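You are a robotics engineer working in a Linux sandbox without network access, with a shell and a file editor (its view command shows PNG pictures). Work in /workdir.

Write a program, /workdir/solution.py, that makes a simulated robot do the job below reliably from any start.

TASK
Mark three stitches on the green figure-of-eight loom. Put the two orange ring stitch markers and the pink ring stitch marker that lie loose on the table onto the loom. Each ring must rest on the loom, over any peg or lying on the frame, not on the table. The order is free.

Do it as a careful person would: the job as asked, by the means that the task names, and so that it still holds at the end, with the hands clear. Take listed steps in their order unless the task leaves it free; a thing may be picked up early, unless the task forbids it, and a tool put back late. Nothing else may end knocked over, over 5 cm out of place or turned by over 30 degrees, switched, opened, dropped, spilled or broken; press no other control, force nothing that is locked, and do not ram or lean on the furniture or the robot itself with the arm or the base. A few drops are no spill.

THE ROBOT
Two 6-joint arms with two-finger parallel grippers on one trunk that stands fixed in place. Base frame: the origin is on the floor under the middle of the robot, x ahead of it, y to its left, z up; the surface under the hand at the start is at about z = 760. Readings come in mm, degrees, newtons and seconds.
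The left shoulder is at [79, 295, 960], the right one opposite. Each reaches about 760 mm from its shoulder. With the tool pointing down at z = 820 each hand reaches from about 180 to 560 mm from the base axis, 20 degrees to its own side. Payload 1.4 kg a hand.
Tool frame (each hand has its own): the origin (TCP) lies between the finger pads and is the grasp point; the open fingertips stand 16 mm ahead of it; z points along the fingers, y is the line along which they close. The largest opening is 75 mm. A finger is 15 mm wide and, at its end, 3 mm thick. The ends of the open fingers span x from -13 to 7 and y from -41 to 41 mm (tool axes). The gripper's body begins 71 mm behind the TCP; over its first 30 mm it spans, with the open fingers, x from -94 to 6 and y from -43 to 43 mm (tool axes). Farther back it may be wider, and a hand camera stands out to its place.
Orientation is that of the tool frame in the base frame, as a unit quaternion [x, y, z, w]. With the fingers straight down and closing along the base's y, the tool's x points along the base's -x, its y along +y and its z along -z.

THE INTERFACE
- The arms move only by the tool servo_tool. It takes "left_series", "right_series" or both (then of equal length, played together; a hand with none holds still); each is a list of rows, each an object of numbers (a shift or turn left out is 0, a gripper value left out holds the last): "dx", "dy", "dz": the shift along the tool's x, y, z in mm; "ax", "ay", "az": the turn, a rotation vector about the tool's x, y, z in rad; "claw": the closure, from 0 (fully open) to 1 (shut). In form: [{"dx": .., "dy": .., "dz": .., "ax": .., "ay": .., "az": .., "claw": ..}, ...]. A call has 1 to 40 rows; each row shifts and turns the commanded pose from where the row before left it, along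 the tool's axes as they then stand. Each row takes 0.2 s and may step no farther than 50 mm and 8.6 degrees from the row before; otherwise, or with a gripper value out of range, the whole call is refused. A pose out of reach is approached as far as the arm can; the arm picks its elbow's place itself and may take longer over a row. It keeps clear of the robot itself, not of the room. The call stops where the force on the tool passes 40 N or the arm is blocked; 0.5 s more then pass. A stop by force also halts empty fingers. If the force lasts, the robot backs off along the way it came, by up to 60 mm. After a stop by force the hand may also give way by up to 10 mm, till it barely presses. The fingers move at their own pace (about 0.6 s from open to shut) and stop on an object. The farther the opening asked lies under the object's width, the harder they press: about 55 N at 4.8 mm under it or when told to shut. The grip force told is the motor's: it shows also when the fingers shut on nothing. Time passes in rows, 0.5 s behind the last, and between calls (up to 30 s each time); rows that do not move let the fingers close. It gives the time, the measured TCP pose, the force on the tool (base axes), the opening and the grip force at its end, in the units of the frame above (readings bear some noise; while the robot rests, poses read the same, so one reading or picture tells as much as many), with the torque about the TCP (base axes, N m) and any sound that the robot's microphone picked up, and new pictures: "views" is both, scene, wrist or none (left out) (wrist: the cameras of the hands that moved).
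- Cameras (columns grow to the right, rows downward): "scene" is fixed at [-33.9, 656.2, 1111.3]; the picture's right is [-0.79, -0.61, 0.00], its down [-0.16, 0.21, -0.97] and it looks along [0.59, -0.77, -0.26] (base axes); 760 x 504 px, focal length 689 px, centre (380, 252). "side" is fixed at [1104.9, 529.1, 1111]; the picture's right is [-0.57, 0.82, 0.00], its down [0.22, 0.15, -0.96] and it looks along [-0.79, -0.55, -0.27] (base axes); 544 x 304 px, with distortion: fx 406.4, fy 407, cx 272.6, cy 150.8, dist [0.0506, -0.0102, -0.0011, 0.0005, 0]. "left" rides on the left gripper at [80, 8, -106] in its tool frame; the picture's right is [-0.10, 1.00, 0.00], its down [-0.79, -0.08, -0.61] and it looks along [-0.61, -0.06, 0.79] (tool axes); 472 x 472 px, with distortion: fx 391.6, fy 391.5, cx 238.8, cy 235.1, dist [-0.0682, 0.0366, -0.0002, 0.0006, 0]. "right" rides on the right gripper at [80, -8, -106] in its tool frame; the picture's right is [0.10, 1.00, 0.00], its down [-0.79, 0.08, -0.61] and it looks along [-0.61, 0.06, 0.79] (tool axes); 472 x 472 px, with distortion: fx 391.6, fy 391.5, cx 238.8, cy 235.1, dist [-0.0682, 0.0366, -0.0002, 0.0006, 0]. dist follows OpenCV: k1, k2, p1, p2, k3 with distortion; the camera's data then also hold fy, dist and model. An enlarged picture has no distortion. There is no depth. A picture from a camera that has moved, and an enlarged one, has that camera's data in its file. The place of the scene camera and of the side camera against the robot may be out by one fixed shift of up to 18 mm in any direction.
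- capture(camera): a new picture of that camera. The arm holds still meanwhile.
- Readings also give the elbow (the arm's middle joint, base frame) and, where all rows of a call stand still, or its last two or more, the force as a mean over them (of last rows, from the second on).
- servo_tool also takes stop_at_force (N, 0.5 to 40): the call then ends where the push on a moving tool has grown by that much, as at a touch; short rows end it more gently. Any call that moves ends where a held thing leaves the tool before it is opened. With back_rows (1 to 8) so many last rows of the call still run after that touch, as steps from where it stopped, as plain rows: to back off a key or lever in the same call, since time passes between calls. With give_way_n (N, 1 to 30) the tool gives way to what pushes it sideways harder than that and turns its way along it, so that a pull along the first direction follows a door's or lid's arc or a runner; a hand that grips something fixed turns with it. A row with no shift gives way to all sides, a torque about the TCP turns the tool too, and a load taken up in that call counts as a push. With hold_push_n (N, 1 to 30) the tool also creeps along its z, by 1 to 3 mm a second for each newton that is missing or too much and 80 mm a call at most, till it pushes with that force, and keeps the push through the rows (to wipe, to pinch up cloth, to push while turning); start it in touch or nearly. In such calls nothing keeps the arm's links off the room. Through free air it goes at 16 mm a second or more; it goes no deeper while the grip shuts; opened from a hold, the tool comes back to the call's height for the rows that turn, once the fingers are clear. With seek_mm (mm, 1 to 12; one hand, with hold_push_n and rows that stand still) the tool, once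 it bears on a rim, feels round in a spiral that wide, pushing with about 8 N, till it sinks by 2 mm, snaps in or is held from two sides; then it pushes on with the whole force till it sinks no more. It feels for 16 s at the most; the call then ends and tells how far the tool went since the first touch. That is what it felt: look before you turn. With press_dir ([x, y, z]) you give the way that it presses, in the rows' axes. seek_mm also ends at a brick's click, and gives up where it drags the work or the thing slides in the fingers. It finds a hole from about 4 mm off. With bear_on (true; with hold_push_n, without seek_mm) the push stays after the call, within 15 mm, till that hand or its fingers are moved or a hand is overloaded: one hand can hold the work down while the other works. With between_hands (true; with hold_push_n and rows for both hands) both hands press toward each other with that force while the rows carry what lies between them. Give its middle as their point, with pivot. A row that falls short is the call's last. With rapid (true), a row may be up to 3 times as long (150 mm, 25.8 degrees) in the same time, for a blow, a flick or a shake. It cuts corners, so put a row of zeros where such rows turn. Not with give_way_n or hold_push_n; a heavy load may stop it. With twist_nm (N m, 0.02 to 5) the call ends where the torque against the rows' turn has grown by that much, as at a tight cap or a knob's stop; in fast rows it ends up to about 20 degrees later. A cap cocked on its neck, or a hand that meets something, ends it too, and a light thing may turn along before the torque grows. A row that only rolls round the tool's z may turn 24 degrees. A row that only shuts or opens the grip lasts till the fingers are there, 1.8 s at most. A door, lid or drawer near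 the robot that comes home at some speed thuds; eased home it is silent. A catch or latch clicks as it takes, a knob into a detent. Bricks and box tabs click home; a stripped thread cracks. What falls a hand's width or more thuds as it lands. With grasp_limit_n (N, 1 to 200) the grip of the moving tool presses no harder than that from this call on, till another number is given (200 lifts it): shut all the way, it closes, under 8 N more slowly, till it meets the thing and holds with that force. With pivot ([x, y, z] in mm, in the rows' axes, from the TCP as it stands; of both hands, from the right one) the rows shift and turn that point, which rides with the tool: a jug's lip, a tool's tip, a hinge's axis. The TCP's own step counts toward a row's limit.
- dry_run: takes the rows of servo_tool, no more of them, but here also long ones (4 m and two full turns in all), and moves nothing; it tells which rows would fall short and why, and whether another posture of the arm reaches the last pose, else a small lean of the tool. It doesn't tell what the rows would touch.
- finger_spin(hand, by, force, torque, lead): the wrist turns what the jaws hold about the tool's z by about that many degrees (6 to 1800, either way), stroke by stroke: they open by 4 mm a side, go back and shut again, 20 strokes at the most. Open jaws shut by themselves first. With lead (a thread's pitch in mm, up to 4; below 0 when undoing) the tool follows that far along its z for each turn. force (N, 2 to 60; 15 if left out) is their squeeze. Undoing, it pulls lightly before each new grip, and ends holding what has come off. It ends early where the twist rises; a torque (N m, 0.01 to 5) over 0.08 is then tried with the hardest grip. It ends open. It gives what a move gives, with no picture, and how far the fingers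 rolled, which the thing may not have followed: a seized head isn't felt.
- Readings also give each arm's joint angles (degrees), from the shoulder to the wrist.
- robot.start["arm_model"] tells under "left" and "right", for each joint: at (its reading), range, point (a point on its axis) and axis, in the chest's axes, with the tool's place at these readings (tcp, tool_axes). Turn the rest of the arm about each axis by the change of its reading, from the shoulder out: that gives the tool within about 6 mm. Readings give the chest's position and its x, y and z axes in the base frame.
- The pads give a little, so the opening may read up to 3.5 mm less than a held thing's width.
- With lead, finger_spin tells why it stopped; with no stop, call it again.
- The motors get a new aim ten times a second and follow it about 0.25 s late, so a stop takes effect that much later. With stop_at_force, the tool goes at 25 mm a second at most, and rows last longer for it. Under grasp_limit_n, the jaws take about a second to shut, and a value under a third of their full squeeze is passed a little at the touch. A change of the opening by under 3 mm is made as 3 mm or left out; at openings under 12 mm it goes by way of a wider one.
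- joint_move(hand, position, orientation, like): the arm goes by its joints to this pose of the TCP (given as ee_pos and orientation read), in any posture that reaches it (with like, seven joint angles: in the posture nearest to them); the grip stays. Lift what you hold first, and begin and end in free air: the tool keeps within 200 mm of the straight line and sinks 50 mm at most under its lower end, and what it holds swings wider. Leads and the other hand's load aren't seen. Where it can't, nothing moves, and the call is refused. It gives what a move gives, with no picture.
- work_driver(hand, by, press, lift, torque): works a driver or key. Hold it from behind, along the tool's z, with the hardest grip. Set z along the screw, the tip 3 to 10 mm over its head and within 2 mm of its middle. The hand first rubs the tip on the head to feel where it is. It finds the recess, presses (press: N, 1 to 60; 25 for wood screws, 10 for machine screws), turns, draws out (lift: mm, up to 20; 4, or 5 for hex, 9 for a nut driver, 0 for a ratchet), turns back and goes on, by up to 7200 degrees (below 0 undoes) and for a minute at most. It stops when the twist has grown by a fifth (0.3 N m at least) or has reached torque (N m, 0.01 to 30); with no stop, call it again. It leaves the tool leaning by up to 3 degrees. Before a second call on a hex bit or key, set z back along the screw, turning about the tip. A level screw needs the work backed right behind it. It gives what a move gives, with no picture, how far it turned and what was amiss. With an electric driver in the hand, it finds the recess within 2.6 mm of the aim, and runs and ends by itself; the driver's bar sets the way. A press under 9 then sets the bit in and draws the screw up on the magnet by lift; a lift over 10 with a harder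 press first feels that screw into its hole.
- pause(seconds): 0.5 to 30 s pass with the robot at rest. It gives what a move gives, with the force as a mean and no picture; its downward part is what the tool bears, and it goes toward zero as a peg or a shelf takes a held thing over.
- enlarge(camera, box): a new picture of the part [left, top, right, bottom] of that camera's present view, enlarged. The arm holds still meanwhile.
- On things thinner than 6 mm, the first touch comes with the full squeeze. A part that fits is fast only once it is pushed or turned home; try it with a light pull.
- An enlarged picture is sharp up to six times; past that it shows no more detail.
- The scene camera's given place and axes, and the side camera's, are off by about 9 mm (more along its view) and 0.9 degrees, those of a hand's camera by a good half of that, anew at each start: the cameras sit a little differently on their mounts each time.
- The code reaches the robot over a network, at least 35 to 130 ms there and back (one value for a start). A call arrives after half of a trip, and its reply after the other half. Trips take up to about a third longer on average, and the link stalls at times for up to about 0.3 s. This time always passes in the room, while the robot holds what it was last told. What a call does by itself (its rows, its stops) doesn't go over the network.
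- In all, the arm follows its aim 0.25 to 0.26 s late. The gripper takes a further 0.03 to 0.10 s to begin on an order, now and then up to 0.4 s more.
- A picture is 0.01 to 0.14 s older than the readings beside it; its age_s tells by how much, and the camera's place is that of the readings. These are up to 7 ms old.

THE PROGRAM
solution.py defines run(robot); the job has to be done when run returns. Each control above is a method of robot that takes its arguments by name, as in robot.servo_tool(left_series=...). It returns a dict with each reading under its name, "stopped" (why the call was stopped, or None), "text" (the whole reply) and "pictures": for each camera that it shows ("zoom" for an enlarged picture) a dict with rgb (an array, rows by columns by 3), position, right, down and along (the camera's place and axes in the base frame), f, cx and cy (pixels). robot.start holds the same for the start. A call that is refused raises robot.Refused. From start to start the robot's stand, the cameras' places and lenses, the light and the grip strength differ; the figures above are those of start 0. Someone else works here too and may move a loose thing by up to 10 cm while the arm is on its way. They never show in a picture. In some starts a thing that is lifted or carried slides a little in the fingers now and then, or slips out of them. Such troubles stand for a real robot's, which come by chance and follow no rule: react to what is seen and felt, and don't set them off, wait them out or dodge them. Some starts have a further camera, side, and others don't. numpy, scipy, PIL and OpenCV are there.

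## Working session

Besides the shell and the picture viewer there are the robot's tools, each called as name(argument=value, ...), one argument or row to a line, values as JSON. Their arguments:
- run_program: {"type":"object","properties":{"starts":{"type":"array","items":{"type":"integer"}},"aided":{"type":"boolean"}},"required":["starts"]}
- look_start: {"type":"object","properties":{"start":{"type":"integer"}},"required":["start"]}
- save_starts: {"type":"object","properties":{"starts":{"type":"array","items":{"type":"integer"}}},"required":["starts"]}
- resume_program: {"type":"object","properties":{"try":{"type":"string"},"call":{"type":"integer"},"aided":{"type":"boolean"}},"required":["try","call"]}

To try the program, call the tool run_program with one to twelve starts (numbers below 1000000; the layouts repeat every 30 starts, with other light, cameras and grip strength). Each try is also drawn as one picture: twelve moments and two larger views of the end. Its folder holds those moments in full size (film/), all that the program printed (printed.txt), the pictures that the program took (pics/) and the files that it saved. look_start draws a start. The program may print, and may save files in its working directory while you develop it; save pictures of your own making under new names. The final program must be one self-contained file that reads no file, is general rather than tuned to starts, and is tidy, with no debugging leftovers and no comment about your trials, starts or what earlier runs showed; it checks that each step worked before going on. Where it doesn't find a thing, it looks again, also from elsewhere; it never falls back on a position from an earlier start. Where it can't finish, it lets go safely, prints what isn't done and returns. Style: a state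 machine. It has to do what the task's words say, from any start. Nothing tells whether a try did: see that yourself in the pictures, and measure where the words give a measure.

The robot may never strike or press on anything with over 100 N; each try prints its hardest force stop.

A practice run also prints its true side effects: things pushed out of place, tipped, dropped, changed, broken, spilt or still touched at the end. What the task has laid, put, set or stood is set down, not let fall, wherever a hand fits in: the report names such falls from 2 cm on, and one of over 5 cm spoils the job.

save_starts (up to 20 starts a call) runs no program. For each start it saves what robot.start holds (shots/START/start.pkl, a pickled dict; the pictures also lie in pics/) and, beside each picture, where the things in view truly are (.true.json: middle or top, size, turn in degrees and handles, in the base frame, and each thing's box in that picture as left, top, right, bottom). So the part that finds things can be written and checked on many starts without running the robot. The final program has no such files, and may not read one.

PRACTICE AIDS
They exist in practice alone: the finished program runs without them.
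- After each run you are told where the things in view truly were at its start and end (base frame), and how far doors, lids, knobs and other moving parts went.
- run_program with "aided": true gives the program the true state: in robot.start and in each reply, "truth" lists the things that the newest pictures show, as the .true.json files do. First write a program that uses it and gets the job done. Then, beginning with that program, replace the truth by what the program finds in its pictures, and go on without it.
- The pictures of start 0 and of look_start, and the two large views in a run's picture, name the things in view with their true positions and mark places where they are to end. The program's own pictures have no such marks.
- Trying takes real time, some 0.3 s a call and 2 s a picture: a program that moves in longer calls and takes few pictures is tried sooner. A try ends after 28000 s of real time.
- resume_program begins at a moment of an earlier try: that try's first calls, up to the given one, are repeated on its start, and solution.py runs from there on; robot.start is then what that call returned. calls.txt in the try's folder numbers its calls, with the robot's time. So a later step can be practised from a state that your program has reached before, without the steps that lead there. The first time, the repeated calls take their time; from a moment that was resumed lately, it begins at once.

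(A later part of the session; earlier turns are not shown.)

```bash
cd /workdir && python3 -c "
import pickle,json,glob,numpy as np
for s in range(30):
    try: d=pickle.load(open(f'shots/{s}/start.pkl','rb'))
    except Exception as e: continue
    th={}
    for f in glob.glob(f'shots/{s}/pics/*.true.json'):
        for t in json.load(open(f))['things']:
            th[(t['name'],tuple(t.get('centre',[])))]=t
    print(s,list(d['pictures']),d['left_ee_pos'],d['right_ee_pos'])
    for k,t in sorted(th.items()): print('    ',t['name'],t.get('centre'),t.get('size'),t.get('yaw'), t if 'size' not in t else '')
"
```

```text
0 ['scene', 'right', 'left', 'side'] [382.3, 211.9, 950.8] [260.5, -78.3, 1010.9]
     coil stitch marker [369.0, -275.0, 761.0] [9.0, 9.0, 3.0] -135.0 
     oval stitch marker [369.0, -274.0, 761.0] [22.0, 12.0, 1.0] -138.0 
     ring stitch marker [357.0, 53.0, 761.0] [15.0, 15.0, 2.0] -135.0 
     ring stitch marker [389.0, 85.0, 761.0] [15.0, 15.0, 2.0] -135.0 
     ring stitch marker [421.0, 117.0, 761.0] [15.0, 15.0, 2.0] -135.0 
     serpentine knitting loom [491.0, 7.0, 777.0] [543.0, 283.0, 34.0] -155.0 
1 ['scene', 'right', 'left', 'side'] [355.8, 168.8, 951.4] [305.8, -126.3, 950.7]
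     coil stitch marker [392.0, -51.0, 772.0] [10.0, 10.0, 3.0] -155.0 
     ring stitch marker [357.0, -18.0, 761.0] [15.0, 15.0, 2.0] -135.0 
     ring stitch marker [389.0, 14.0, 761.0] [15.0, 15.0, 2.0] -135.0 
     ring stitch marker [421.0, 46.0, 761.0] [15.0, 15.0, 2.0] -135.0 
     serpentine knitting loom [491.0, -64.0, 777.0] [543.0, 283.0, 34.0] -155.0 
2 ['scene', 'right', 'left', 'side'] [346.0, 194.1, 951.6] [303.6, -136.5, 992.3]
     coil stitch marker [404.0, -310.0, 761.0] [9.0, 9.0, 3.0] -135.0 
     coil stitch marker [427.0, -15.0, 772.0] [10.0, 10.0, 3.0] -155.0 
     knitted swatch [340.0, -499.0, 765.0] None None {'name': 'knitted swatch', 'centre': [340.0, -499.0, 765.0], 'corners': [[344.0, -631.0, 765.0], [475.0, -497.0, 765.0], [334.0, -359.0, 765.0], [204.0, -493.0, 765.0]], 'top_z': 766.0, 'own_corners': [[334.0, -359.0, 765.0], [204.0, -493.0, 765.0], [344.0, -631.0, 765.0], [475.0, -497.0, 765.0]], 'lies_open': 1.0}
     oval stitch marker [404.0, -309.0, 761.0] [22.0, 12.0, 1.0] -138.0 
     ring stitch marker [361.0, -339.0, 761.0] [15.0, 15.0, 2.0] -135.0 
     ring stitch marker [392.0, 18.0, 761.0] [15.0, 15.0, 2.0] -135.0 
     ring stitch marker [424.0, 50.0, 761.0] [15.0, 15.0, 2.0] -135.0 
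     ring stitch marker [456.0, 81.0, 761.0] [15.0, 15.0, 2.0] -135.0 
     serpentine knitting loom [527.0, -28.0, 777.0] [543.0, 283.0, 34.0] -155.0 
3 ['scene', 'right', 'left', 'side'] [348.0, 235.2, 950.7] [323.7, -76.9, 951.3]
     coil stitch marker [392.0, 20.0, 772.0] [10.0, 10.0, 3.0] -155.0 
     knitted swatch [305.0, -464.0, 765.0] None None {'name': 'knitted swatch', 'centre': [305.0, -464.0, 765.0], 'corners': [[309.0, -596.0, 765.0], [439.0, -462.0, 765.0], [298.0, -324.0, 765.0], [168.0, -457.0, 765.0]], 'top_z': 766.0, 'own_corners': [[298.0, -324.0, 765.0], [168.0, -457.0, 765.0], [309.0, -596.0, 765.0], [439.0, -462.0, 765.0]], 'lies_open': 1.0}
     ring stitch marker [357.0, 53.0, 761.0] [15.0, 15.0, 2.0] -135.0 
     ring stitch marker [389.0, 85.0, 761.0] [15.0, 15.0, 2.0] -135.0 
     ring stitch marker [421.0, 117.0, 761.0] [15.0, 15.0, 2.0] -135.0 
     serpentine knitting loom [491.0, 7.0, 777.0] [543.0, 283.0, 34.0] -155.0 
4 ['scene', 'right', 'left', 'side'] [302.0, 141.7, 999.5] [308.1, -124.7, 985.4]
     coil stitch marker [392.0, -51.0, 772.0] [10.0, 10.0, 3.0] -155.0 
     ring stitch marker [357.0, -18.0, 761.0] [15.0, 15.0, 2.0] -135.0 
     ring stitch marker [389.0, 14.0, 761.0] [15.0, 15.0, 2.0] -135.0 
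     ring stitch marker [421.0, 46.0, 761.0] [15.0, 15.0, 2.0] -135.0 
     serpentine knitting loom [491.0, -64.0, 777.0] [543.0, 283.0, 34.0] -155.0 
5 ['scene', 'right', 'left', 'side'] [297.6, 152.7, 992.7] [267.1, -68.9, 998.8]
     coil stitch marker [427.0, -15.0, 772.0] [10.0, 10.0, 3.0] -155.0 
     ring stitch marker [392.0, 18.0, 761.0] [15.0, 15.0, 2.0] -135.0 
     ring stitch marker [424.0, 50.0, 761.0] [15.0, 15.0, 2.0] -135.0 
     ring stitch marker [456.0, 81.0, 761.0] [15.0, 15.0, 2.0] -135.0 
     serpentine knitting loom [527.0, -28.0, 777.0] [543.0, 283.0, 34.0] -155.0 
6 ['scene', 'right', 'left', 'side'] [358.2, 226.7, 950.8] [270.0, -44.2, 999.2]
     coil stitch marker [392.0, 20.0, 772.0] [10.0, 10.0, 3.0] -155.0 
     ring stitch marker [357.0, 53.0, 761.0] [15.0, 15.0, 2.0] -135.0 
     ring stitch marker [389.0, 85.0, 761.0] [15.0, 15.0, 2.0] -135.0 
     ring stitch marker [421.0, 117.0, 761.0] [15.0, 15.0, 2.0] -135.0 
     serpentine knitting loom [491.0, 7.0, 777.0] [543.0, 283.0, 34.0] -155.0 
7 ['scene', 'right', 'left', 'side'] [307.6, 131.3, 951.4] [346.3, -187.8, 950.7]
     coil stitch marker [369.0, -345.0, 761.0] [9.0, 9.0, 3.0] -135.0 
     coil stitch marker [392.0, -51.0, 772.0] [10.0, 10.0, 3.0] -155.0 
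     knitted swatch [305.0, -535.0, 765.0] None None {'name': 'knitted swatch', 'centre': [305.0, -535.0, 765.0], 'corners': [[309.0, -666.0, 765.0], [439.0, -533.0, 765.0], [298.0, -395.0, 765.0], [168.0, -528.0, 765.0]], 'top_z': 766.0, 'own_corners': [[298.0, -395.0, 765.0], [168.0, -528.0, 765.0], [309.0, -666.0, 765.0], [439.0, -533.0, 765.0]], 'lies_open': 1.0}
     lamp key [541.0, -552.0, 773.0] None None {'name': 'lamp key', 'centre': [541.0, -552.0, 773.0], 'handles': [[541.0, -552.0, 774.0]], 'moves': 'slides', 'axis': [-0.02, 0.04, -1.0], 'now': -0.0, 'shut_open': [0.0, 1.0]}
     oval stitch marker [368.0, -345.0, 761.0] [22.0, 12.0, 1.0] -138.0 
     ring stitch marker [325.0, -375.0, 761.0] [15.0, 15.0, 2.0] -135.0 
     ring stitch marker [357.0, -18.0, 761.0] [15.0, 15.0, 2.0] -135.0 
     ring stitch marker [389.0, 14.0, 761.0] [15.0, 15.0, 2.0] -135.0 
     ring stitch marker [421.0, 46.0, 761.0] [15.0, 15.0, 2.0] -135.0 
     serpentine knitting loom [491.0, -64.0, 777.0] [543.0, 283.0, 34.0] -155.0 
8 ['scene', 'right', 'left', 'side'] [339.4, 202.8, 950.9] [317.7, -105.1, 985.2]
     coil stitch marker [404.0, -310.0, 761.0] [9.0, 9.0, 3.0] -135.0 
     knitted swatch [340.0, -499.0, 765.0] None None {'name': 'knitted swatch', 'centre': [340.0, -499.0, 765.0], 'corners': [[344.0, -631.0, 765.0], [475.0, -497.0, 765.0], [334.0, -359.0, 765.0], [204.0, -493.0, 765.0]], 'top_z': 766.0, 'own_corners': [[334.0, -359.0, 765.0], [204.0, -493.0, 765.0], [344.0, -631.0, 765.0], [475.0, -497.0, 765.0]], 'lies_open': 1.0}
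     oval stitch marker [404.0, -309.0, 761.0] [22.0, 12.0, 1.0] -138.0 
     ring stitch marker [361.0, -339.0, 761.0] [15.0, 15.0, 2.0] -135.0 
     ring stitch marker [392.0, 18.0, 761.0] [15.0, 15.0, 2.0] -135.0 
     ring stitch marker [424.0, 50.0, 761.0] [15.0, 15.0, 2.0] -135.0 
     ring stitch marker [456.0, 81.0, 761.0] [15.0, 15.0, 2.0] -135.0 
     serpentine knitting loom [527.0, -28.0, 777.0] [543.0, 283.0, 34.0] -155.0 
9 ['scene', 'right', 'left', 'side'] [321.9, 229.3, 950.7] [322.4, -90.2, 951.4]
     coil stitch marker [369.0, -275.0, 761.0] [9.0, 9.0, 3.0] -135.0 
     coil stitch marker [392.0, 20.0, 772.0] [10.0, 10.0, 3.0] -155.0 
     knitted swatch [305.0, -464.0, 765.0] None None {'name': 'knitted swatch', 'centre': [305.0, -464.0, 765.0], 'corners': [[309.0, -596.0, 765.0], [439.0, -462.0, 765.0], [298.0, -324.0, 765.0], [168.0, -457.0, 765.0]], 'top_z': 766.0, 'own_corners': [[298.0, -324.0, 765.0], [168.0, -457.0, 765.0], [309.0, -596.0, 765.0], [439.0, -462.0, 765.0]], 'lies_open': 1.0}
     oval stitch marker [369.0, -274.0, 761.0] [22.0, 12.0, 1.0] -138.0 
     ring stitch marker [325.0, -304.0, 761.0] [15.0, 15.0, 2.0] -135.0 
     ring stitch marker [357.0, 53.0, 761.0] [15.0, 15.0, 2.0] -135.0 
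     ring stitch marker [389.0, 85.0, 761.0] [15.0, 15.0, 2.0] -135.0 
     ring stitch marker [421.0, 117.0, 761.0] [15.0, 15.0, 2.0] -135.0 
     serpentine knitting loom [491.0, 7.0, 777.0] [543.0, 283.0, 34.0] -155.0 
10 ['scene', 'right', 'left', 'side'] [316.3, 103.9, 951.7] [291.7, -161.8, 1011.6]
     coil stitch marker [369.0, -345.0, 761.0] [9.0, 9.0, 3.0] -135.0 
     coil stitch marker [392.0, -51.0, 772.0] [10.0, 10.0, 3.0] -155.0 
     knitted swatch [305.0, -535.0, 765.0] None None {'name': 'knitted swatch', 'centre': [305.0, -535.0, 765.0], 'corners': [[309.0, -666.0, 765.0], [439.0, -533.0, 765.0], [298.0, -394.0, 765.0], [168.0, -528.0, 765.0]], 'top_z': 766.0, 'own_corners': [[298.0, -394.0, 765.0], [168.0, -528.0, 765.0], [309.0, -666.0, 765.0], [439.0, -533.0, 765.0]], 'lies_open': 1.0}
     oval stitch marker [369.0, -345.0, 761.0] [22.0, 12.0, 1.0] -138.0 
     ring stitch marker [325.0, -375.0, 761.0] [15.0, 15.0, 2.0] -135.0 
     ring stitch marker [357.0, -18.0, 761.0] [15.0, 15.0, 2.0] -135.0 
     ring stitch marker [389.0, 14.0, 761.0] [15.0, 15.0, 2.0] -135.0 
     ring stitch marker [421.0, 46.0, 761.0] [15.0, 15.0, 2.0] -135.0 
     serpentine knitting loom [491.0, -64.0, 777.0] [543.0, 283.0, 34.0] -155.0 
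11 ['scene', 'right', 'left', 'side'] [308.7, 124.9, 972.6] [258.1, -85.0, 999.3]
     coil stitch marker [404.0, -310.0, 761.0] [9.0, 9.0, 3.0] -135.0 
     coil stitch marker [427.0, -15.0, 772.0] [10.0, 10.0, 3.0] -155.0 
     oval stitch marker [404.0, -309.0, 761.0] [22.0, 12.0, 1.0] -138.0 
     ring stitch marker [392.0, 18.0, 761.0] [15.0, 15.0, 2.0] -135.0 
     ring stitch marker [424.0, 50.0, 761.0] [15.0, 15.0, 2.0] -135.0 
     ring stitch marker [456.0, 81.0, 761.0] [15.0, 15.0, 2.0] -135.0 
     serpentine knitting loom [527.0, -28.0, 777.0] [543.0, 283.0, 34.0] -155.0 
12 ['scene', 'right', 'left', 'side'] [341.1, 199.5, 951.3] [323.0, -88.7, 951.2]
     coil stitch marker [369.0, -275.0, 761.0] [9.0, 9.0, 3.0] -135.0 
     coil stitch marker [392.0, 20.0, 772.0] [10.0, 10.0, 3.0] -155.0 
     knitted swatch [305.0, -464.0, 765.0] None None {'name': 'knitted swatch', 'centre': [305.0, -464.0, 765.0], 'corners': [[309.0, -596.0, 765.0], [439.0, -462.0, 765.0], [298.0, -324.0, 765.0], [168.0, -457.0, 765.0]], 'top_z': 766.0, 'own_corners': [[298.0, -324.0, 765.0], [168.0, -457.0, 765.0], [309.0, -596.0, 765.0], [439.0, -462.0, 765.0]], 'lies_open': 1.0}
     oval stitch marker [369.0, -274.0, 761.0] [22.0, 12.0, 1.0] -138.0 
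     ring stitch marker [325.0, -304.0, 761.0] [15.0, 15.0, 2.0] -135.0 
     ring stitch marker [357.0, 53.0, 761.0] [15.0, 15.0, 2.0] -135.0 
     ring stitch marker [389.0, 85.0, 761.0] [15.0, 15.0, 2.0] -135.0 
     ring stitch marker [421.0, 117.0, 761.0] [15.0, 15.0, 2.0] -135.0 
     serpentine knitting loom [491.0, 7.0, 777.0] [543.0, 283.0, 34.0] -155.0 
13 ['scene', 'right', 'left', 'side'] [256.7, 91.8, 1007.3] [361.8, -155.4, 951.0]
     coil stitch marker [392.0, -51.0, 772.0] [10.0, 10.0, 3.0] -155.0 
     knitted swatch [305.0, -535.0, 765.0] None None {'name': 'knitted swatch', 'centre': [305.0, -535.0, 765.0], 'corners': [[309.0, -666.0, 765.0], [439.0, -533.0, 765.0], [298.0, -395.0, 765.0], [168.0, -528.0, 765.0]], 'top_z': 766.0, 'own_corners': [[298.0, -395.0, 765.0], [168.0, -528.0, 765.0], [309.0, -666.0, 765.0], [439.0, -533.0, 765.0]], 'lies_open': 1.0}
     ring stitch marker [325.0, -375.0, 761.0] [15.0, 15.0, 2.0] -135.0 
     ring stitch marker [357.0, -18.0, 761.0] [15.0, 15.0, 2.0] -135.0 
     ring stitch marker [389.0, 14.0, 761.0] [15.0, 15.0, 2.0] -135.0 
     ring stitch marker [421.0, 46.0, 761.0] [15.0, 15.0, 2.0] -135.0 
     serpentine knitting loom [491.0, -64.0, 777.0] [543.0, 283.0, 34.0] -155.0 
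14 ['scene', 'right', 'left', 'side'] [304.0, 137.3, 1016.1] [314.6, -108.3, 951.3]
     coil stitch marker [404.0, -310.0, 761.0] [9.0, 9.0, 3.0] -135.0 
     coil stitch marker [427.0, -16.0, 772.0] [10.0, 10.0, 3.0] -155.0 
     knitted swatch [340.0, -499.0, 765.0] None None {'name': 'knitted swatch', 'centre': [340.0, -499.0, 765.0], 'corners': [[344.0, -631.0, 765.0], [475.0, -497.0, 765.0], [334.0, -359.0, 765.0], [203.0, -493.0, 765.0]], 'top_z': 766.0, 'own_corners': [[334.0, -359.0, 765.0], [203.0, -493.0, 765.0], [344.0, -631.0, 765.0], [475.0, -497.0, 765.0]], 'lies_open': 1.0}
     oval stitch marker [404.0, -309.0, 761.0] [22.0, 12.0, 1.0] -138.0 
     ring stitch marker [392.0, 18.0, 761.0] [15.0, 15.0, 2.0] -135.0 
     ring stitch marker [424.0, 49.0, 761.0] [15.0, 15.0, 2.0] -135.0 
     ring stitch marker [456.0, 81.0, 761.0] [15.0, 15.0, 2.0] -135.0 
     serpentine knitting loom [527.0, -29.0, 777.0] [543.0, 283.0, 34.0] -155.0 
15 ['scene', 'right', 'left', 'side'] [352.9, 230.7, 951.1] [269.2, -43.2, 992.9]
     coil stitch marker [369.0, -275.0, 761.0] [9.0, 9.0, 3.0] -135.0 
     coil stitch marker [392.0, 20.0, 772.0] [10.0, 10.0, 3.0] -155.0 
     oval stitch marker [369.0, -274.0, 761.0] [22.0, 12.0, 1.0] -138.0 
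     ring stitch marker [357.0, 53.0, 761.0] [15.0, 15.0, 2.0] -135.0 
     ring stitch marker [389.0, 85.0, 761.0] [15.0, 15.0, 2.0] -135.0 
     ring stitch marker [421.0, 117.0, 761.0] [15.0, 15.0, 2.0] -135.0 
     serpentine knitting loom [491.0, 7.0, 777.0] [543.0, 283.0, 34.0] -155.0 
16 ['scene', 'right', 'left', 'side'] [358.3, 165.7, 951.2] [356.6, -166.4, 951.2]
     coil stitch marker [369.0, -345.0, 761.0] [9.0, 9.0, 3.0] -135.0 
     coil stitch marker [392.0, -51.0, 772.0] [10.0, 10.0, 3.0] -155.0 
     knitted swatch [305.0, -535.0, 765.0] None None {'name': 'knitted swatch', 'centre': [305.0, -535.0, 765.0], 'corners': [[309.0, -666.0, 765.0], [439.0, -533.0, 765.0], [298.0, -395.0, 765.0], [168.0, -528.0, 765.0]], 'top_z': 766.0, 'own_corners': [[298.0, -395.0, 765.0], [168.0, -528.0, 765.0], [309.0, -666.0, 765.0], [439.0, -533.0, 765.0]], 'lies_open': 1.0}
     oval stitch marker [368.0, -345.0, 761.0] [22.0, 12.0, 1.0] -138.0 
     ring stitch marker [357.0, -18.0, 761.0] [15.0, 15.0, 2.0] -135.0 
     ring stitch marker [389.0, 14.0, 761.0] [15.0, 15.0, 2.0] -135.0 
     ring stitch marker [421.0, 46.0, 761.0] [15.0, 15.0, 2.0] -135.0 
     serpentine knitting loom [491.0, -64.0, 777.0] [543.0, 283.0, 34.0] -155.0 
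17 ['scene', 'right', 'left', 'side'] [344.6, 190.5, 951.2] [314.2, -111.0, 951.4]
     coil stitch marker [404.0, -310.0, 761.0] [9.0, 9.0, 3.0] -135.0 
     coil stitch marker [427.0, -16.0, 772.0] [10.0, 10.0, 3.0] -155.0 
     knitted swatch [340.0, -499.0, 765.0] None None {'name': 'knitted swatch', 'centre': [340.0, -499.0, 765.0], 'corners': [[344.0, -631.0, 765.0], [475.0, -497.0, 765.0], [334.0, -359.0, 765.0], [203.0, -493.0, 765.0]], 'top_z': 766.0, 'own_corners': [[334.0, -359.0, 765.0], [203.0, -493.0, 765.0], [344.0, -631.0, 765.0], [475.0, -497.0, 765.0]], 'lies_open': 1.0}
     oval stitch marker [404.0, -309.0, 761.0] [22.0, 12.0, 1.0] -138.0 
     ring stitch marker [392.0, 18.0, 761.0] [15.0, 15.0, 2.0] -135.0 
     ring stitch marker [424.0, 49.0, 761.0] [15.0, 15.0, 2.0] -135.0 
     ring stitch marker [456.0, 81.0, 761.0] [15.0, 15.0, 2.0] -135.0 
     serpentine knitting loom [527.0, -29.0, 777.0] [543.0, 283.0, 34.0] -155.0 
18 ['scene', 'right', 'left', 'side'] [294.1, 155.9, 984.1] [314.8, -107.6, 951.4]
     coil stitch marker [369.0, -275.0, 761.0] [9.0, 9.0, 3.0] -135.0 
     coil stitch marker [392.0, 20.0, 772.0] [10.0, 10.0, 3.0] -155.0 
     knitted swatch [305.0, -464.0, 765.0] None None {'name': 'knitted swatch', 'centre': [305.0, -464.0, 765.0], 'corners': [[309.0, -596.0, 765.0], [439.0, -462.0, 765.0], [298.0, -324.0, 765.0], [168.0, -457.0, 765.0]], 'top_z': 766.0, 'own_corners': [[298.0, -324.0, 765.0], [168.0, -457.0, 765.0], [309.0, -596.0, 765.0], [439.0, -462.0, 765.0]], 'lies_open': 1.0}
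     oval stitch marker [368.0, -274.0, 761.0] [22.0, 12.0, 1.0] -138.0 
     ring stitch marker [357.0, 53.0, 761.0] [15.0, 15.0, 2.0] -135.0 
     ring stitch marker [389.0, 85.0, 761.0] [15.0, 15.0, 2.0] -135.0 
     ring stitch marker [421.0, 117.0, 761.0] [15.0, 15.0, 2.0] -135.0 
     serpentine knitting loom [491.0, 7.0, 777.0] [543.0, 283.0, 34.0] -155.0 
19 ['scene', 'right', 'left', 'side'] [295.9, 152.6, 1006.7] [309.3, -123.7, 984.5]
     coil stitch marker [392.0, -51.0, 772.0] [10.0, 10.0, 3.0] -155.0 
     oval stitch marker [368.0, -345.0, 761.0] [22.0, 12.0, 1.0] -138.0 
     ring stitch marker [357.0, -18.0, 761.0] [15.0, 15.0, 2.0] -135.0 
     ring stitch marker [389.0, 14.0, 761.0] [15.0, 15.0, 2.0] -135.0 
     ring stitch marker [421.0, 46.0, 761.0] [15.0, 15.0, 2.0] -135.0 
     serpentine knitting loom [491.0, -64.0, 777.0] [543.0, 283.0, 34.0] -155.0 
20 ['scene', 'right', 'left', 'side'] [384.0, 215.2, 950.9] [311.7, -119.7, 951.1]
     coil stitch marker [404.0, -310.0, 761.0] [9.0, 9.0, 3.0] -135.0 
     knitted swatch [340.0, -499.0, 765.0] None None {'name': 'knitted swatch', 'centre': [340.0, -499.0, 765.0], 'corners': [[344.0, -631.0, 765.0], [475.0, -497.0, 765.0], [334.0, -359.0, 765.0], [204.0, -493.0, 765.0]], 'top_z': 766.0, 'own_corners': [[334.0, -359.0, 765.0], [204.0, -493.0, 765.0], [344.0, -631.0, 765.0], [475.0, -497.0, 765.0]], 'lies_open': 1.0}
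     oval stitch marker [404.0, -309.0, 761.0] [22.0, 12.0, 1.0] -138.0 
     ring stitch marker [361.0, -339.0, 761.0] [15.0, 15.0, 2.0] -135.0 
     ring stitch marker [392.0, 18.0, 761.0] [15.0, 15.0, 2.0] -135.0 
     ring stitch marker [424.0, 50.0, 761.0] [15.0, 15.0, 2.0] -135.0 
     ring stitch marker [456.0, 81.0, 761.0] [15.0, 15.0, 2.0] -135.0 
     serpentine knitting loom [527.0, -28.0, 777.0] [543.0, 283.0, 34.0] -155.0 
21 ['scene', 'right', 'left', 'side'] [352.3, 179.0, 950.8] [263.9, -72.1, 975.6]
     coil stitch marker [369.0, -275.0, 761.0] [9.0, 9.0, 3.0] -135.0 
     coil stitch marker [392.0, 20.0, 772.0] [10.0, 10.0, 3.0] -155.0 
     oval stitch marker [369.0, -274.0, 761.0] [22.0, 12.0, 1.0] -138.0 
     ring stitch marker [357.0, 53.0, 761.0] [15.0, 15.0, 2.0] -135.0 
     ring stitch marker [389.0, 85.0, 761.0] [15.0, 15.0, 2.0] -135.0 
     ring stitch marker [421.0, 117.0, 761.0] [15.0, 15.0, 2.0] -135.0 
     serpentine knitting loom [491.0, 7.0, 777.0] [543.0, 283.0, 34.0] -155.0 
22 ['scene', 'right', 'left', 'side'] [318.6, 94.4, 951.7] [303.4, -138.0, 997.2]
     coil stitch marker [369.0, -345.0, 761.0] [9.0, 9.0, 3.0] -135.0 
     coil stitch marker [392.0, -51.0, 772.0] [10.0, 10.0, 3.0] -155.0 
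     oval stitch marker [369.0, -345.0, 761.0] [22.0, 12.0, 1.0] -138.0 
     ring stitch marker [357.0, -18.0, 761.0] [15.0, 15.0, 2.0] -135.0 
     ring stitch marker [389.0, 14.0, 761.0] [15.0, 15.0, 2.0] -135.0 
     ring stitch marker [421.0, 46.0, 761.0] [15.0, 15.0, 2.0] -135.0 
     serpentine knitting loom [491.0, -64.0, 777.0] [543.0, 283.0, 34.0] -155.0 
23 ['scene', 'right', 'left', 'side'] [331.2, 212.8, 950.7] [309.2, -126.2, 950.8]
     coil stitch marker [404.0, -310.0, 761.0] [9.0, 9.0, 3.0] -135.0 
     knitted swatch [340.0, -499.0, 765.0] None None {'name': 'knitted swatch', 'centre': [340.0, -499.0, 765.0], 'corners': [[344.0, -631.0, 765.0], [475.0, -497.0, 765.0], [334.0, -359.0, 765.0], [204.0, -493.0, 765.0]], 'top_z': 766.0, 'own_corners': [[334.0, -359.0, 765.0], [204.0, -493.0, 765.0], [344.0, -631.0, 765.0], [475.0, -497.0, 765.0]], 'lies_open': 1.0}
     oval stitch marker [404.0, -309.0, 761.0] [22.0, 12.0, 1.0] -138.0 
     ring stitch marker [361.0, -339.0, 761.0] [15.0, 15.0, 2.0] -135.0 
     ring stitch marker [392.0, 18.0, 761.0] [15.0, 15.0, 2.0] -135.0 
     ring stitch marker [424.0, 50.0, 761.0] [15.0, 15.0, 2.0] -135.0 
     ring stitch marker [456.0, 81.0, 761.0] [15.0, 15.0, 2.0] -135.0 
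     serpentine knitting loom [527.0, -28.0, 777.0] [543.0, 283.0, 34.0] -155.0 
24 ['scene', 'right', 'left', 'side'] [316.3, 99.5, 951.6] [257.0, -95.4, 1001.4]
     coil stitch marker [392.0, -51.0, 772.0] [10.0, 10.0, 3.0] -155.0 
     ring stitch marker [357.0, -18.0, 761.0] [15.0, 15.0, 2.0] -135.0 
     ring stitch marker [389.0, 14.0, 761.0] [15.0, 15.0, 2.0] -135.0 
     ring stitch marker [421.0, 46.0, 761.0] [15.0, 15.0, 2.0] -135.0 
     serpentine knitting loom [491.0, -64.0, 777.0] [543.0, 283.0, 34.0] -155.0 
25 ['scene', 'right', 'left', 'side'] [333.9, 211.4, 951.3] [357.6, -165.2, 951.5]
     coil stitch marker [404.0, -310.0, 761.0] [9.0, 9.0, 3.0] -135.0 
     coil stitch marker [427.0, -16.0, 772.0] [10.0, 10.0, 3.0] -155.0 
     knitted swatch [340.0, -499.0, 765.0] None None {'name': 'knitted swatch', 'centre': [340.0, -499.0, 765.0], 'corners': [[344.0, -631.0, 765.0], [475.0, -497.0, 765.0], [334.0, -359.0, 765.0], [203.0, -493.0, 765.0]], 'top_z': 766.0, 'own_corners': [[334.0, -359.0, 765.0], [203.0, -493.0, 765.0], [344.0, -631.0, 765.0], [475.0, -497.0, 765.0]], 'lies_open': 1.0}
     oval stitch marker [404.0, -309.0, 761.0] [22.0, 12.0, 1.0] -138.0 
     ring stitch marker [361.0, -339.0, 761.0] [15.0, 15.0, 2.0] -135.0 
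     ring stitch marker [392.0, 18.0, 761.0] [15.0, 15.0, 2.0] -135.0 
     ring stitch marker [424.0, 49.0, 761.0] [15.0, 15.0, 2.0] -135.0 
     ring stitch marker [456.0, 81.0, 761.0] [15.0, 15.0, 2.0] -135.0 
     serpentine knitting loom [527.0, -29.0, 777.0] [543.0, 283.0, 34.0] -155.0 
26 ['scene', 'right', 'left', 'side'] [309.7, 126.7, 951.5] [351.3, -180.2, 951.2]
     coil stitch marker [369.0, -345.0, 761.0] [9.0, 9.0, 3.0] -135.0 
     coil stitch marker [392.0, -51.0, 772.0] [10.0, 10.0, 3.0] -155.0 
     knitted swatch [305.0, -535.0, 765.0] None None {'name': 'knitted swatch', 'centre': [305.0, -535.0, 765.0], 'corners': [[309.0, -666.0, 765.0], [439.0, -533.0, 765.0], [298.0, -395.0, 765.0], [168.0, -528.0, 765.0]], 'top_z': 766.0, 'own_corners': [[298.0, -395.0, 765.0], [168.0, -528.0, 765.0], [309.0, -666.0, 765.0], [439.0, -533.0, 765.0]], 'lies_open': 1.0}
     oval stitch marker [368.0, -345.0, 761.0] [22.0, 12.0, 1.0] -138.0 
     ring stitch marker [357.0, -18.0, 761.0] [15.0, 15.0, 2.0] -135.0 
     ring stitch marker [389.0, 14.0, 761.0] [15.0, 15.0, 2.0] -135.0 
     ring stitch marker [421.0, 46.0, 761.0] [15.0, 15.0, 2.0] -135.0 
     serpentine knitting loom [491.0, -64.0, 777.0] [543.0, 283.0, 34.0] -155.0 
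27 ['scene', 'right', 'left', 'side'] [308.3, 132.3, 951.4] [311.7, -119.4, 950.8]
     coil stitch marker [427.0, -15.0, 772.0] [10.0, 10.0, 3.0] -155.0 
     knitted swatch [340.0, -499.0, 765.0] None None {'name': 'knitted swatch', 'centre': [340.0, -499.0, 765.0], 'corners': [[344.0, -631.0, 765.0], [475.0, -497.0, 765.0], [334.0, -359.0, 765.0], [204.0, -493.0, 765.0]], 'top_z': 766.0, 'own_corners': [[334.0, -359.0, 765.0], [204.0, -493.0, 765.0], [344.0, -631.0, 765.0], [475.0, -497.0, 765.0]], 'lies_open': 1.0}
     oval stitch marker [404.0, -309.0, 761.0] [22.0, 12.0, 1.0] -138.0 
     ring stitch marker [392.0, 18.0, 761.0] [15.0, 15.0, 2.0] -135.0 
     ring stitch marker [424.0, 50.0, 761.0] [15.0, 15.0, 2.0] -135.0 
     ring stitch marker [456.0, 81.0, 761.0] [15.0, 15.0, 2.0] -135.0 
     serpentine knitting loom [527.0, -28.0, 777.0] [543.0, 283.0, 34.0] -155.0 
28 ['scene', 'right', 'left', 'side'] [360.5, 159.9, 951.5] [314.2, -108.9, 951.3]
     coil stitch marker [427.0, -16.0, 772.0] [10.0, 10.0, 3.0] -155.0 
     knitted swatch [340.0, -499.0, 765.0] None None {'name': 'knitted swatch', 'centre': [340.0, -499.0, 765.0], 'corners': [[344.0, -631.0, 765.0], [475.0, -497.0, 765.0], [334.0, -359.0, 765.0], [203.0, -493.0, 765.0]], 'top_z': 766.0, 'own_corners': [[334.0, -359.0, 765.0], [203.0, -493.0, 765.0], [344.0, -631.0, 765.0], [475.0, -497.0, 765.0]], 'lies_open': 1.0}
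     ring stitch marker [392.0, 18.0, 761.0] [15.0, 15.0, 2.0] -135.0 
     ring stitch marker [424.0, 49.0, 761.0] [15.0, 15.0, 2.0] -135.0 
     ring stitch marker [456.0, 81.0, 761.0] [15.0, 15.0, 2.0] -135.0 
     serpentine knitting loom [527.0, -29.0, 777.0] [543.0, 283.0, 34.0] -155.0 
29 ['scene', 'right', 'left', 'side'] [354.6, 171.3, 951.4] [321.4, -87.1, 951.5]
     coil stitch marker [427.0, -16.0, 772.0] [10.0, 10.0, 3.0] -155.0 
     knitted swatch [340.0, -499.0, 765.0] None None {'name': 'knitted swatch', 'centre': [340.0, -499.0, 765.0], 'corners': [[344.0, -631.0, 765.0], [475.0, -497.0, 765.0], [334.0, -359.0, 765.0], [203.0, -493.0, 765.0]], 'top_z': 766.0, 'own_corners': [[334.0, -359.0, 765.0], [203.0, -493.0, 765.0], [344.0, -631.0, 765.0], [475.0, -497.0, 765.0]], 'lies_open': 1.0}
     ring stitch marker [392.0, 18.0, 761.0] [15.0, 15.0, 2.0] -135.0 
     ring stitch marker [424.0, 49.0, 761.0] [15.0, 15.0, 2.0] -135.0 
     ring stitch marker [456.0, 81.0, 761.0] [15.0, 15.0, 2.0] -135.0 
     serpentine knitting loom [527.0, -29.0, 777.0] [543.0, 283.0, 34.0] -155.0 
```

```bash
cd /workdir && mkdir -p dev view && cat > dev/sheet.py <<'E'
import pickle,cv2,numpy as np,sys
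def load(s): return pickle.load(open(f'/workdir/shots/{s}/start.pkl','rb'))
if __name__=='__main__':
    ims=[]
    for s in [2,7,9,13,20,26]:
        d=load(s)
        a=d['pictures']['right']['rgb'];
        ims.append(a)
    im=np.vstack([np.hstack(ims[:3]),np.hstack(ims[3:])])
    cv2.imwrite('/workdir/view/a.png',im[:,:,::-1])
    d=load(2)
    cv2.imwrite('/workdir/view/b.png',cv2.resize(d['pictures']['scene']['rgb'],None,fx=2,fy=2,interpolation=cv2.INTER_CUBIC)[:,:,::-1])
E
python3 dev/sheet.py
```

```text
(no output)
```

View /workdir/view/a.png

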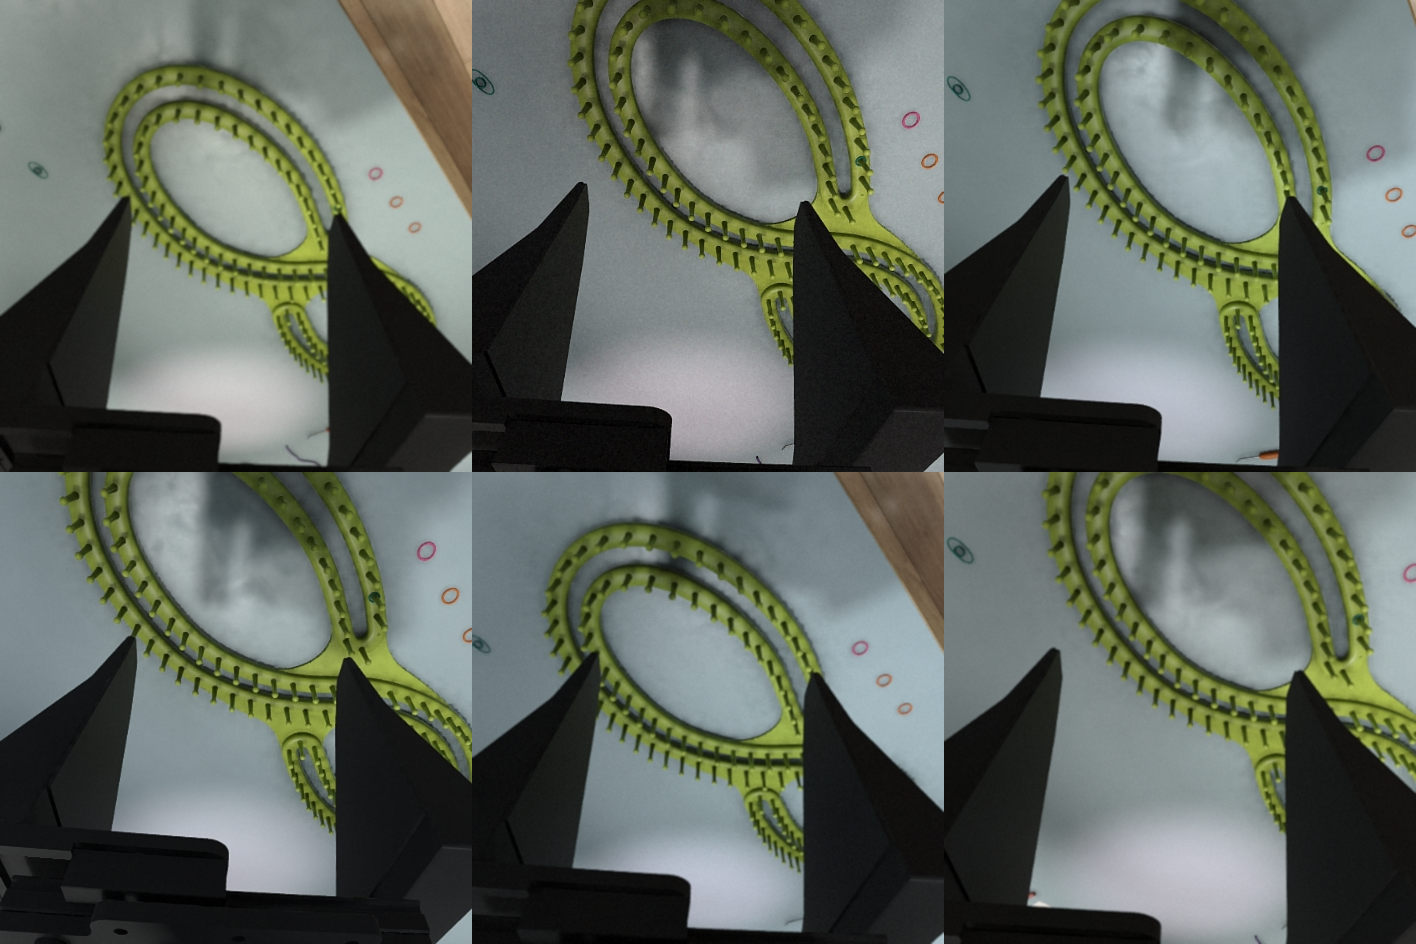

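View /workdir/view/b.png

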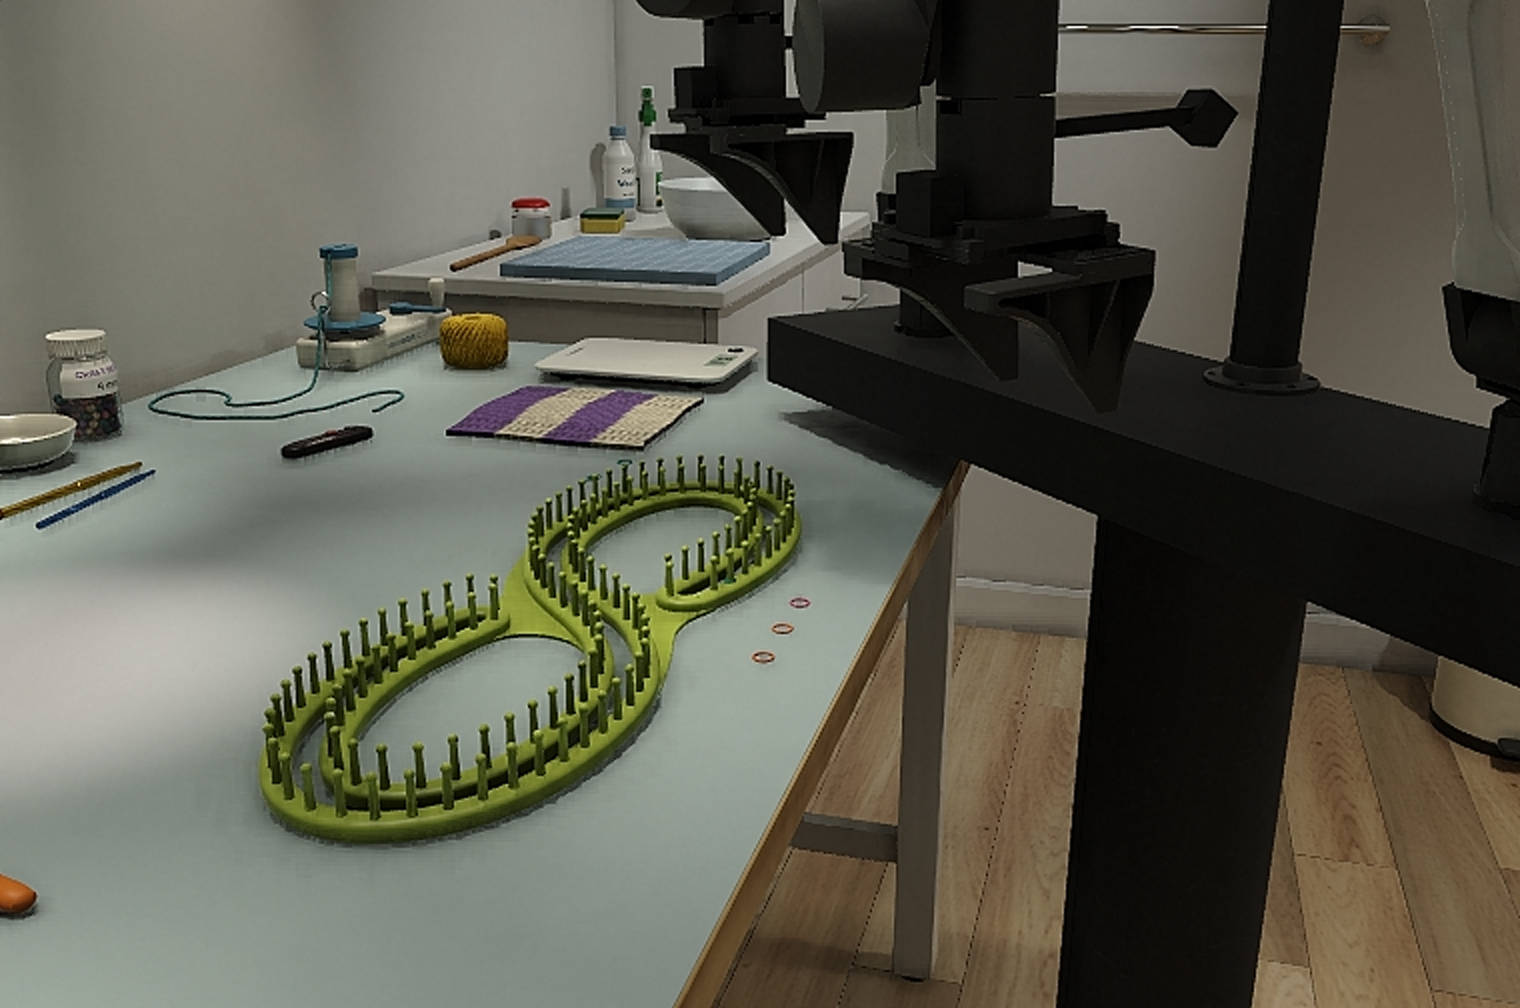

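```bash
cd /workdir && cat > dev/lib0.py <<'E'
import numpy as np, pickle, cv2
from scipy.spatial.transform import Rotation as Rot
np.set_printoptions(precision=2,suppress=True,linewidth=160)
def down(yaw):
    return Rot.from_euler('z',yaw,degrees=True).as_matrix()@np.diag([-1.,1,-1])
class Arm:
    def __init__(s,robot,hand):
        s.r=robot;s.h=hand;s.last=robot.start;s.log=[]
        s.cp,s.cR=s.pose()
    def pose(s):
        return np.array(s.last[s.h+'_ee_pos']),Rot.from_quat(s.last[s.h+'_orientation']).as_matrix()
    def go(s,p,R=None,claw=None,step=30,hold=0,tag='',**kw):
        R=s.cR if R is None else R
        p=np.array(p,float)
        rv=Rot.from_matrix(s.cR.T@R).as_rotvec()
        n=int(max(1,np.ceil(np.linalg.norm(p-s.cp)/step),np.ceil(np.linalg.norm(rv)/0.12)))
        rows=[];Rc=s.cR
        for i in range(n):
            d=Rc.T@(p-s.cp)/n
            row=dict(dx=d[0],dy=d[1],dz=d[2],ax=rv[0]/n,ay=rv[1]/n,az=rv[2]/n)
            if claw is not None: row['claw']=claw
            rows.append({k:float(v) for k,v in row.items()})
            Rc=Rc@Rot.from_rotvec(rv/n).as_matrix()
        rows+=[{'dx':0.0}]*hold
        s.last=s.r.servo_tool(**{s.h+'_series':rows},**kw)
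        s.cp,s.cR=p,R
        s.show(tag)
        return s.last
    def show(s,tag=''):
        p,R=s.pose();l=s.last
        print(tag,'t',l['t'],'cmd',s.cp,'got',p,'err',p-s.cp,'rot',np.degrees(Rot.from_matrix(R@s.cR.T).as_rotvec()),'F',l[s.h+'_force'],'gap',l[s.h+'_finger_gap'],l[s.h+'_grasp_force'],l['stopped'])
    def keep(s,name,rep):
        s.log.append((name,rep));return rep
    def save(s): pickle.dump(s.log,open('log.pkl','wb'))
def proj(pic,P):
    d=np.array(P)-pic['position'];z=d@pic['along']
    return np.array([pic['cx']+pic['f']*(d@pic['right'])/z,pic['cy']+pic['f']*(d@pic['down'])/z])
E
cat dev/lib0.py - > solution.py <<'E'
def run(robot):
    a=Arm(robot,'left')
    rings=[np.array(t['centre']) for t in robot.start['truth'] if t['name'].startswith('ring')]
    rings.sort(key=lambda c:-c[0])
    c=rings[1]
    a.go([c[0],c[1],900],down(0),tag='over')
    print(a.last['text'])
    a.keep('over',robot.capture(camera='left'))
    a.go([c[0],c[1],830],tag='low',claw=0.6)
    r=a.keep('low',robot.capture(camera='left'))
    print(r['text']); print(r.keys())
    r=a.keep('z1',robot.enlarge(camera='left',box=[140,100,340,300]))
    print(r['text']); print({k:(v if k!='rgb' else v.shape) for k,v in r['pictures']['zoom'].items()})
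    sc=robot.start['pictures']['scene']
    u=proj(sc,[c[0],c[1],830])
    a.keep('sc',robot.enlarge(camera='scene',box=[int(u[0]-110),int(u[1]-130),int(u[0]+110),int(u[1]+90)]))
    u=proj(robot.start['pictures']['side'],[c[0],c[1],830])
    a.keep('sd',robot.enlarge(camera='side',box=[int(u[0]-50),int(u[1]-60),int(u[0]+50),int(u[1]+40)]))
    for d in ([2,0,0],[2,0,0],[2,0,0],[-2,0,0],[-2,0,0],[-2,0,0],[0,2,0],[0,2,0],[0,2,0],[0,-2,0],[0,-2,0],[0,-2,0],[0,0,2],[0,0,2],[0,0,2],[0,0,-2],[0,0,-2],[0,0,-2],[0,0,0]):
        a.go(a.cp+d,tag=str(d))
    a.go([c[0],c[1],800],tag='lower',claw=0.65)
    a.keep('lower',robot.capture(camera='left'))
    a.keep('z2',robot.enlarge(camera='left',box=[170,110,310,250]))
    a.save()
E
```

```text
(no output)
```

run_program(
  starts=[0],
  aided=true,
)

```text
start 0: the program ran to its end; ended at 18 s after 29 calls; force stops 0; side effects: none; picture: runs/003_start0/film.png
truly, at the start (base frame, mm): ring stitch marker middle [421.0, 117.0, 761.0], turned -135.0 degrees; serpentine knitting loom middle [491.0, 7.0, 777.0], turned -155.0 degrees; ring stitch marker middle [357.0, 53.0, 761.0], turned -135.0 degrees; ring stitch marker middle [389.0, 85.0, 761.0], turned -135.0 degrees; oval stitch marker middle [369.0, -274.0, 761.0], turned -138.0 degrees; coil stitch marker middle [369.0, -275.0, 761.0], turned -135.0 degrees
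truly, at the end (base frame, mm): ring stitch marker middle [421.0, 117.0, 761.0], turned -135.0 degrees; serpentine knitting loom middle [491.0, 7.0, 777.0], turned -155.0 degrees; ring stitch marker middle [357.0, 53.0, 761.0], turned -135.0 degrees; ring stitch marker middle [389.0, 85.0, 761.0], turned -135.0 degrees; coil stitch marker middle [392.0, 20.0, 772.0], turned -155.0 degrees; oval stitch marker middle [369.0, -274.0, 761.0], turned -138.0 degrees; coil stitch marker middle [369.0, -275.0, 761.0], turned -135.0 degrees
  0.  ] F [-5.3, 2.2, -0.7] gap 30.0 0.0 None
[-2, 0, 0] t 6.1 cmd [393.  85. 830.] got [394.3  83.5 834. ] err [ 1.3 -1.5  4. ] rot [-0.23 -0.34 -0.11] F [1.1, -0.8, 0.5] gap 30.0 0.1 None
[-2, 0, 0] t 6.9 cmd [391.  85. 830.] got [391.9  83.7 832.6] err [ 0.9 -1.3  2.6] rot [-0.11  0.   -0.23] F [4.8, -2.7, 1.1] gap 30.0 0.2 None
[-2, 0, 0] t 7.6 cmd [389.  85. 830.] got [390.2  84.7 830.5] err [ 1.2 -0.3  0.5] rot [ 0.11  0.23 -0.23] F [4.4, -2.4, -0.4] gap 30.0 0.0 None
[0, 2, 0] t 8.4 cmd [389.  87. 830.] got [388.7  86.7 828.5] err [-0.3 -0.3 -1.5] rot [ 0.23  0.57 -0.11] F [3.5, -1.1, 1.3] gap 30.0 0.0 None
[0, 2, 0] t 9.2 cmd [389.  89. 830.] got [388.   87.7 827.5] err [-1.  -1.3 -2.5] rot [0.34 0.69 0.  ] F [2.2, -2.1, -0.4] gap 30.0 0.1 None
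[0, 2, 0] t 9.9 cmd [389.  91. 830.] got [387.8  89.1 826.8] err [-1.2 -1.9 -3.2] rot [ 0.34  0.69 -0.11] F [3.3, -2.3, -0.8] gap 30.0 0.0 None
[0, -2, 0] t 10.7 cmd [389.  89. 830.] got [387.2  89.  826.6] err [-1.8  0.  -3.4] rot [ 0.34  0.8  -0.11] F [1.4, -1.5, -0.8] gap 30.0 0.1 None
[0, -2, 0] t 11.4 cmd [389.  87. 830.] got [386.6  87.9 826.6] err [-2.4  0.9 -3.4] rot [ 0.34  0.8  -0.23] F [-0.7, 0.3, -1.6] gap 30.0 0.0 None
[0, -2, 0] t 12.2 cmd [389.  85. 830.] got [386.5  87.2 827.1] err [-2.5  2.2 -2.9] rot [ 0.34  0.8  -0.34] F [-1.9, 0.4, -0.6] gap 30.0 0.1 None
[0, 0, 2] t 12.9 cmd [389.  85. 832.] got [387.   86.7 828.3] err [-2.   1.7 -3.7] rot [ 0.34  0.69 -0.34] F [-1.2, 1.6, -1.2] gap 30.0 0.0 None
[0, 0, 2] t 13.7 cmd [389.  85. 834.] got [386.5  87.  829.1] err [-2.5  2.  -4.9] rot [ 0.46  0.92 -0.34] F [-0.9, 0.6, -2.1] gap 30.0 0.1 None
[0, 0, 2] t 14.5 cmd [389.  85. 836.] got [385.8  87.4 829.5] err [-3.2  2.4 -6.5] rot [ 0.46  1.03 -0.34] F [0.8, 0.1, -2.2] gap 30.0 0.1 None
[0, 0, -2] t 15.2 cmd [389.  85. 834.] got [386.   87.3 829.4] err [-3.   2.3 -4.6] rot [ 0.46  1.03 -0.34] F [-0.3, 0.6, -1.6] gap 30.0 0.1 None
[0, 0, -2] t 16.0 cmd [389.  85. 832.] got [386.4  87.1 829.4] err [-2.6  2.1 -2.6] rot [ 0.46  0.92 -0.34] F [-0.3, 0.7, -1.0] gap 30.0 0.1 None
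[0, 0, -2] t 16.8 cmd [389.  85. 830.] got [387.3  87.2 829.4] err [-1.7  2.2 -0.6] rot [ 0.34  0.69 -0.23] F [4.4, -1.8, -1.8] gap 30.0 0.1 None
[0, 0, 0] t 17.5 cmd [389.  85. 830.] got [387.   86.7 829.3] err [-2.   1.7 -0.7] rot [ 0.46  0.69 -0.34] F [0.0, 0.2, -0.9] gap 30.0 0.1 None
lower t 18.3 cmd [389.  85. 800.] got [393.2  82.6 806.7] err [ 4.2 -2.4  6.7] rot [-0.46 -0.69  0.11] F [0.5, 0.1, 2.7] gap 25.9 0.1 None
```

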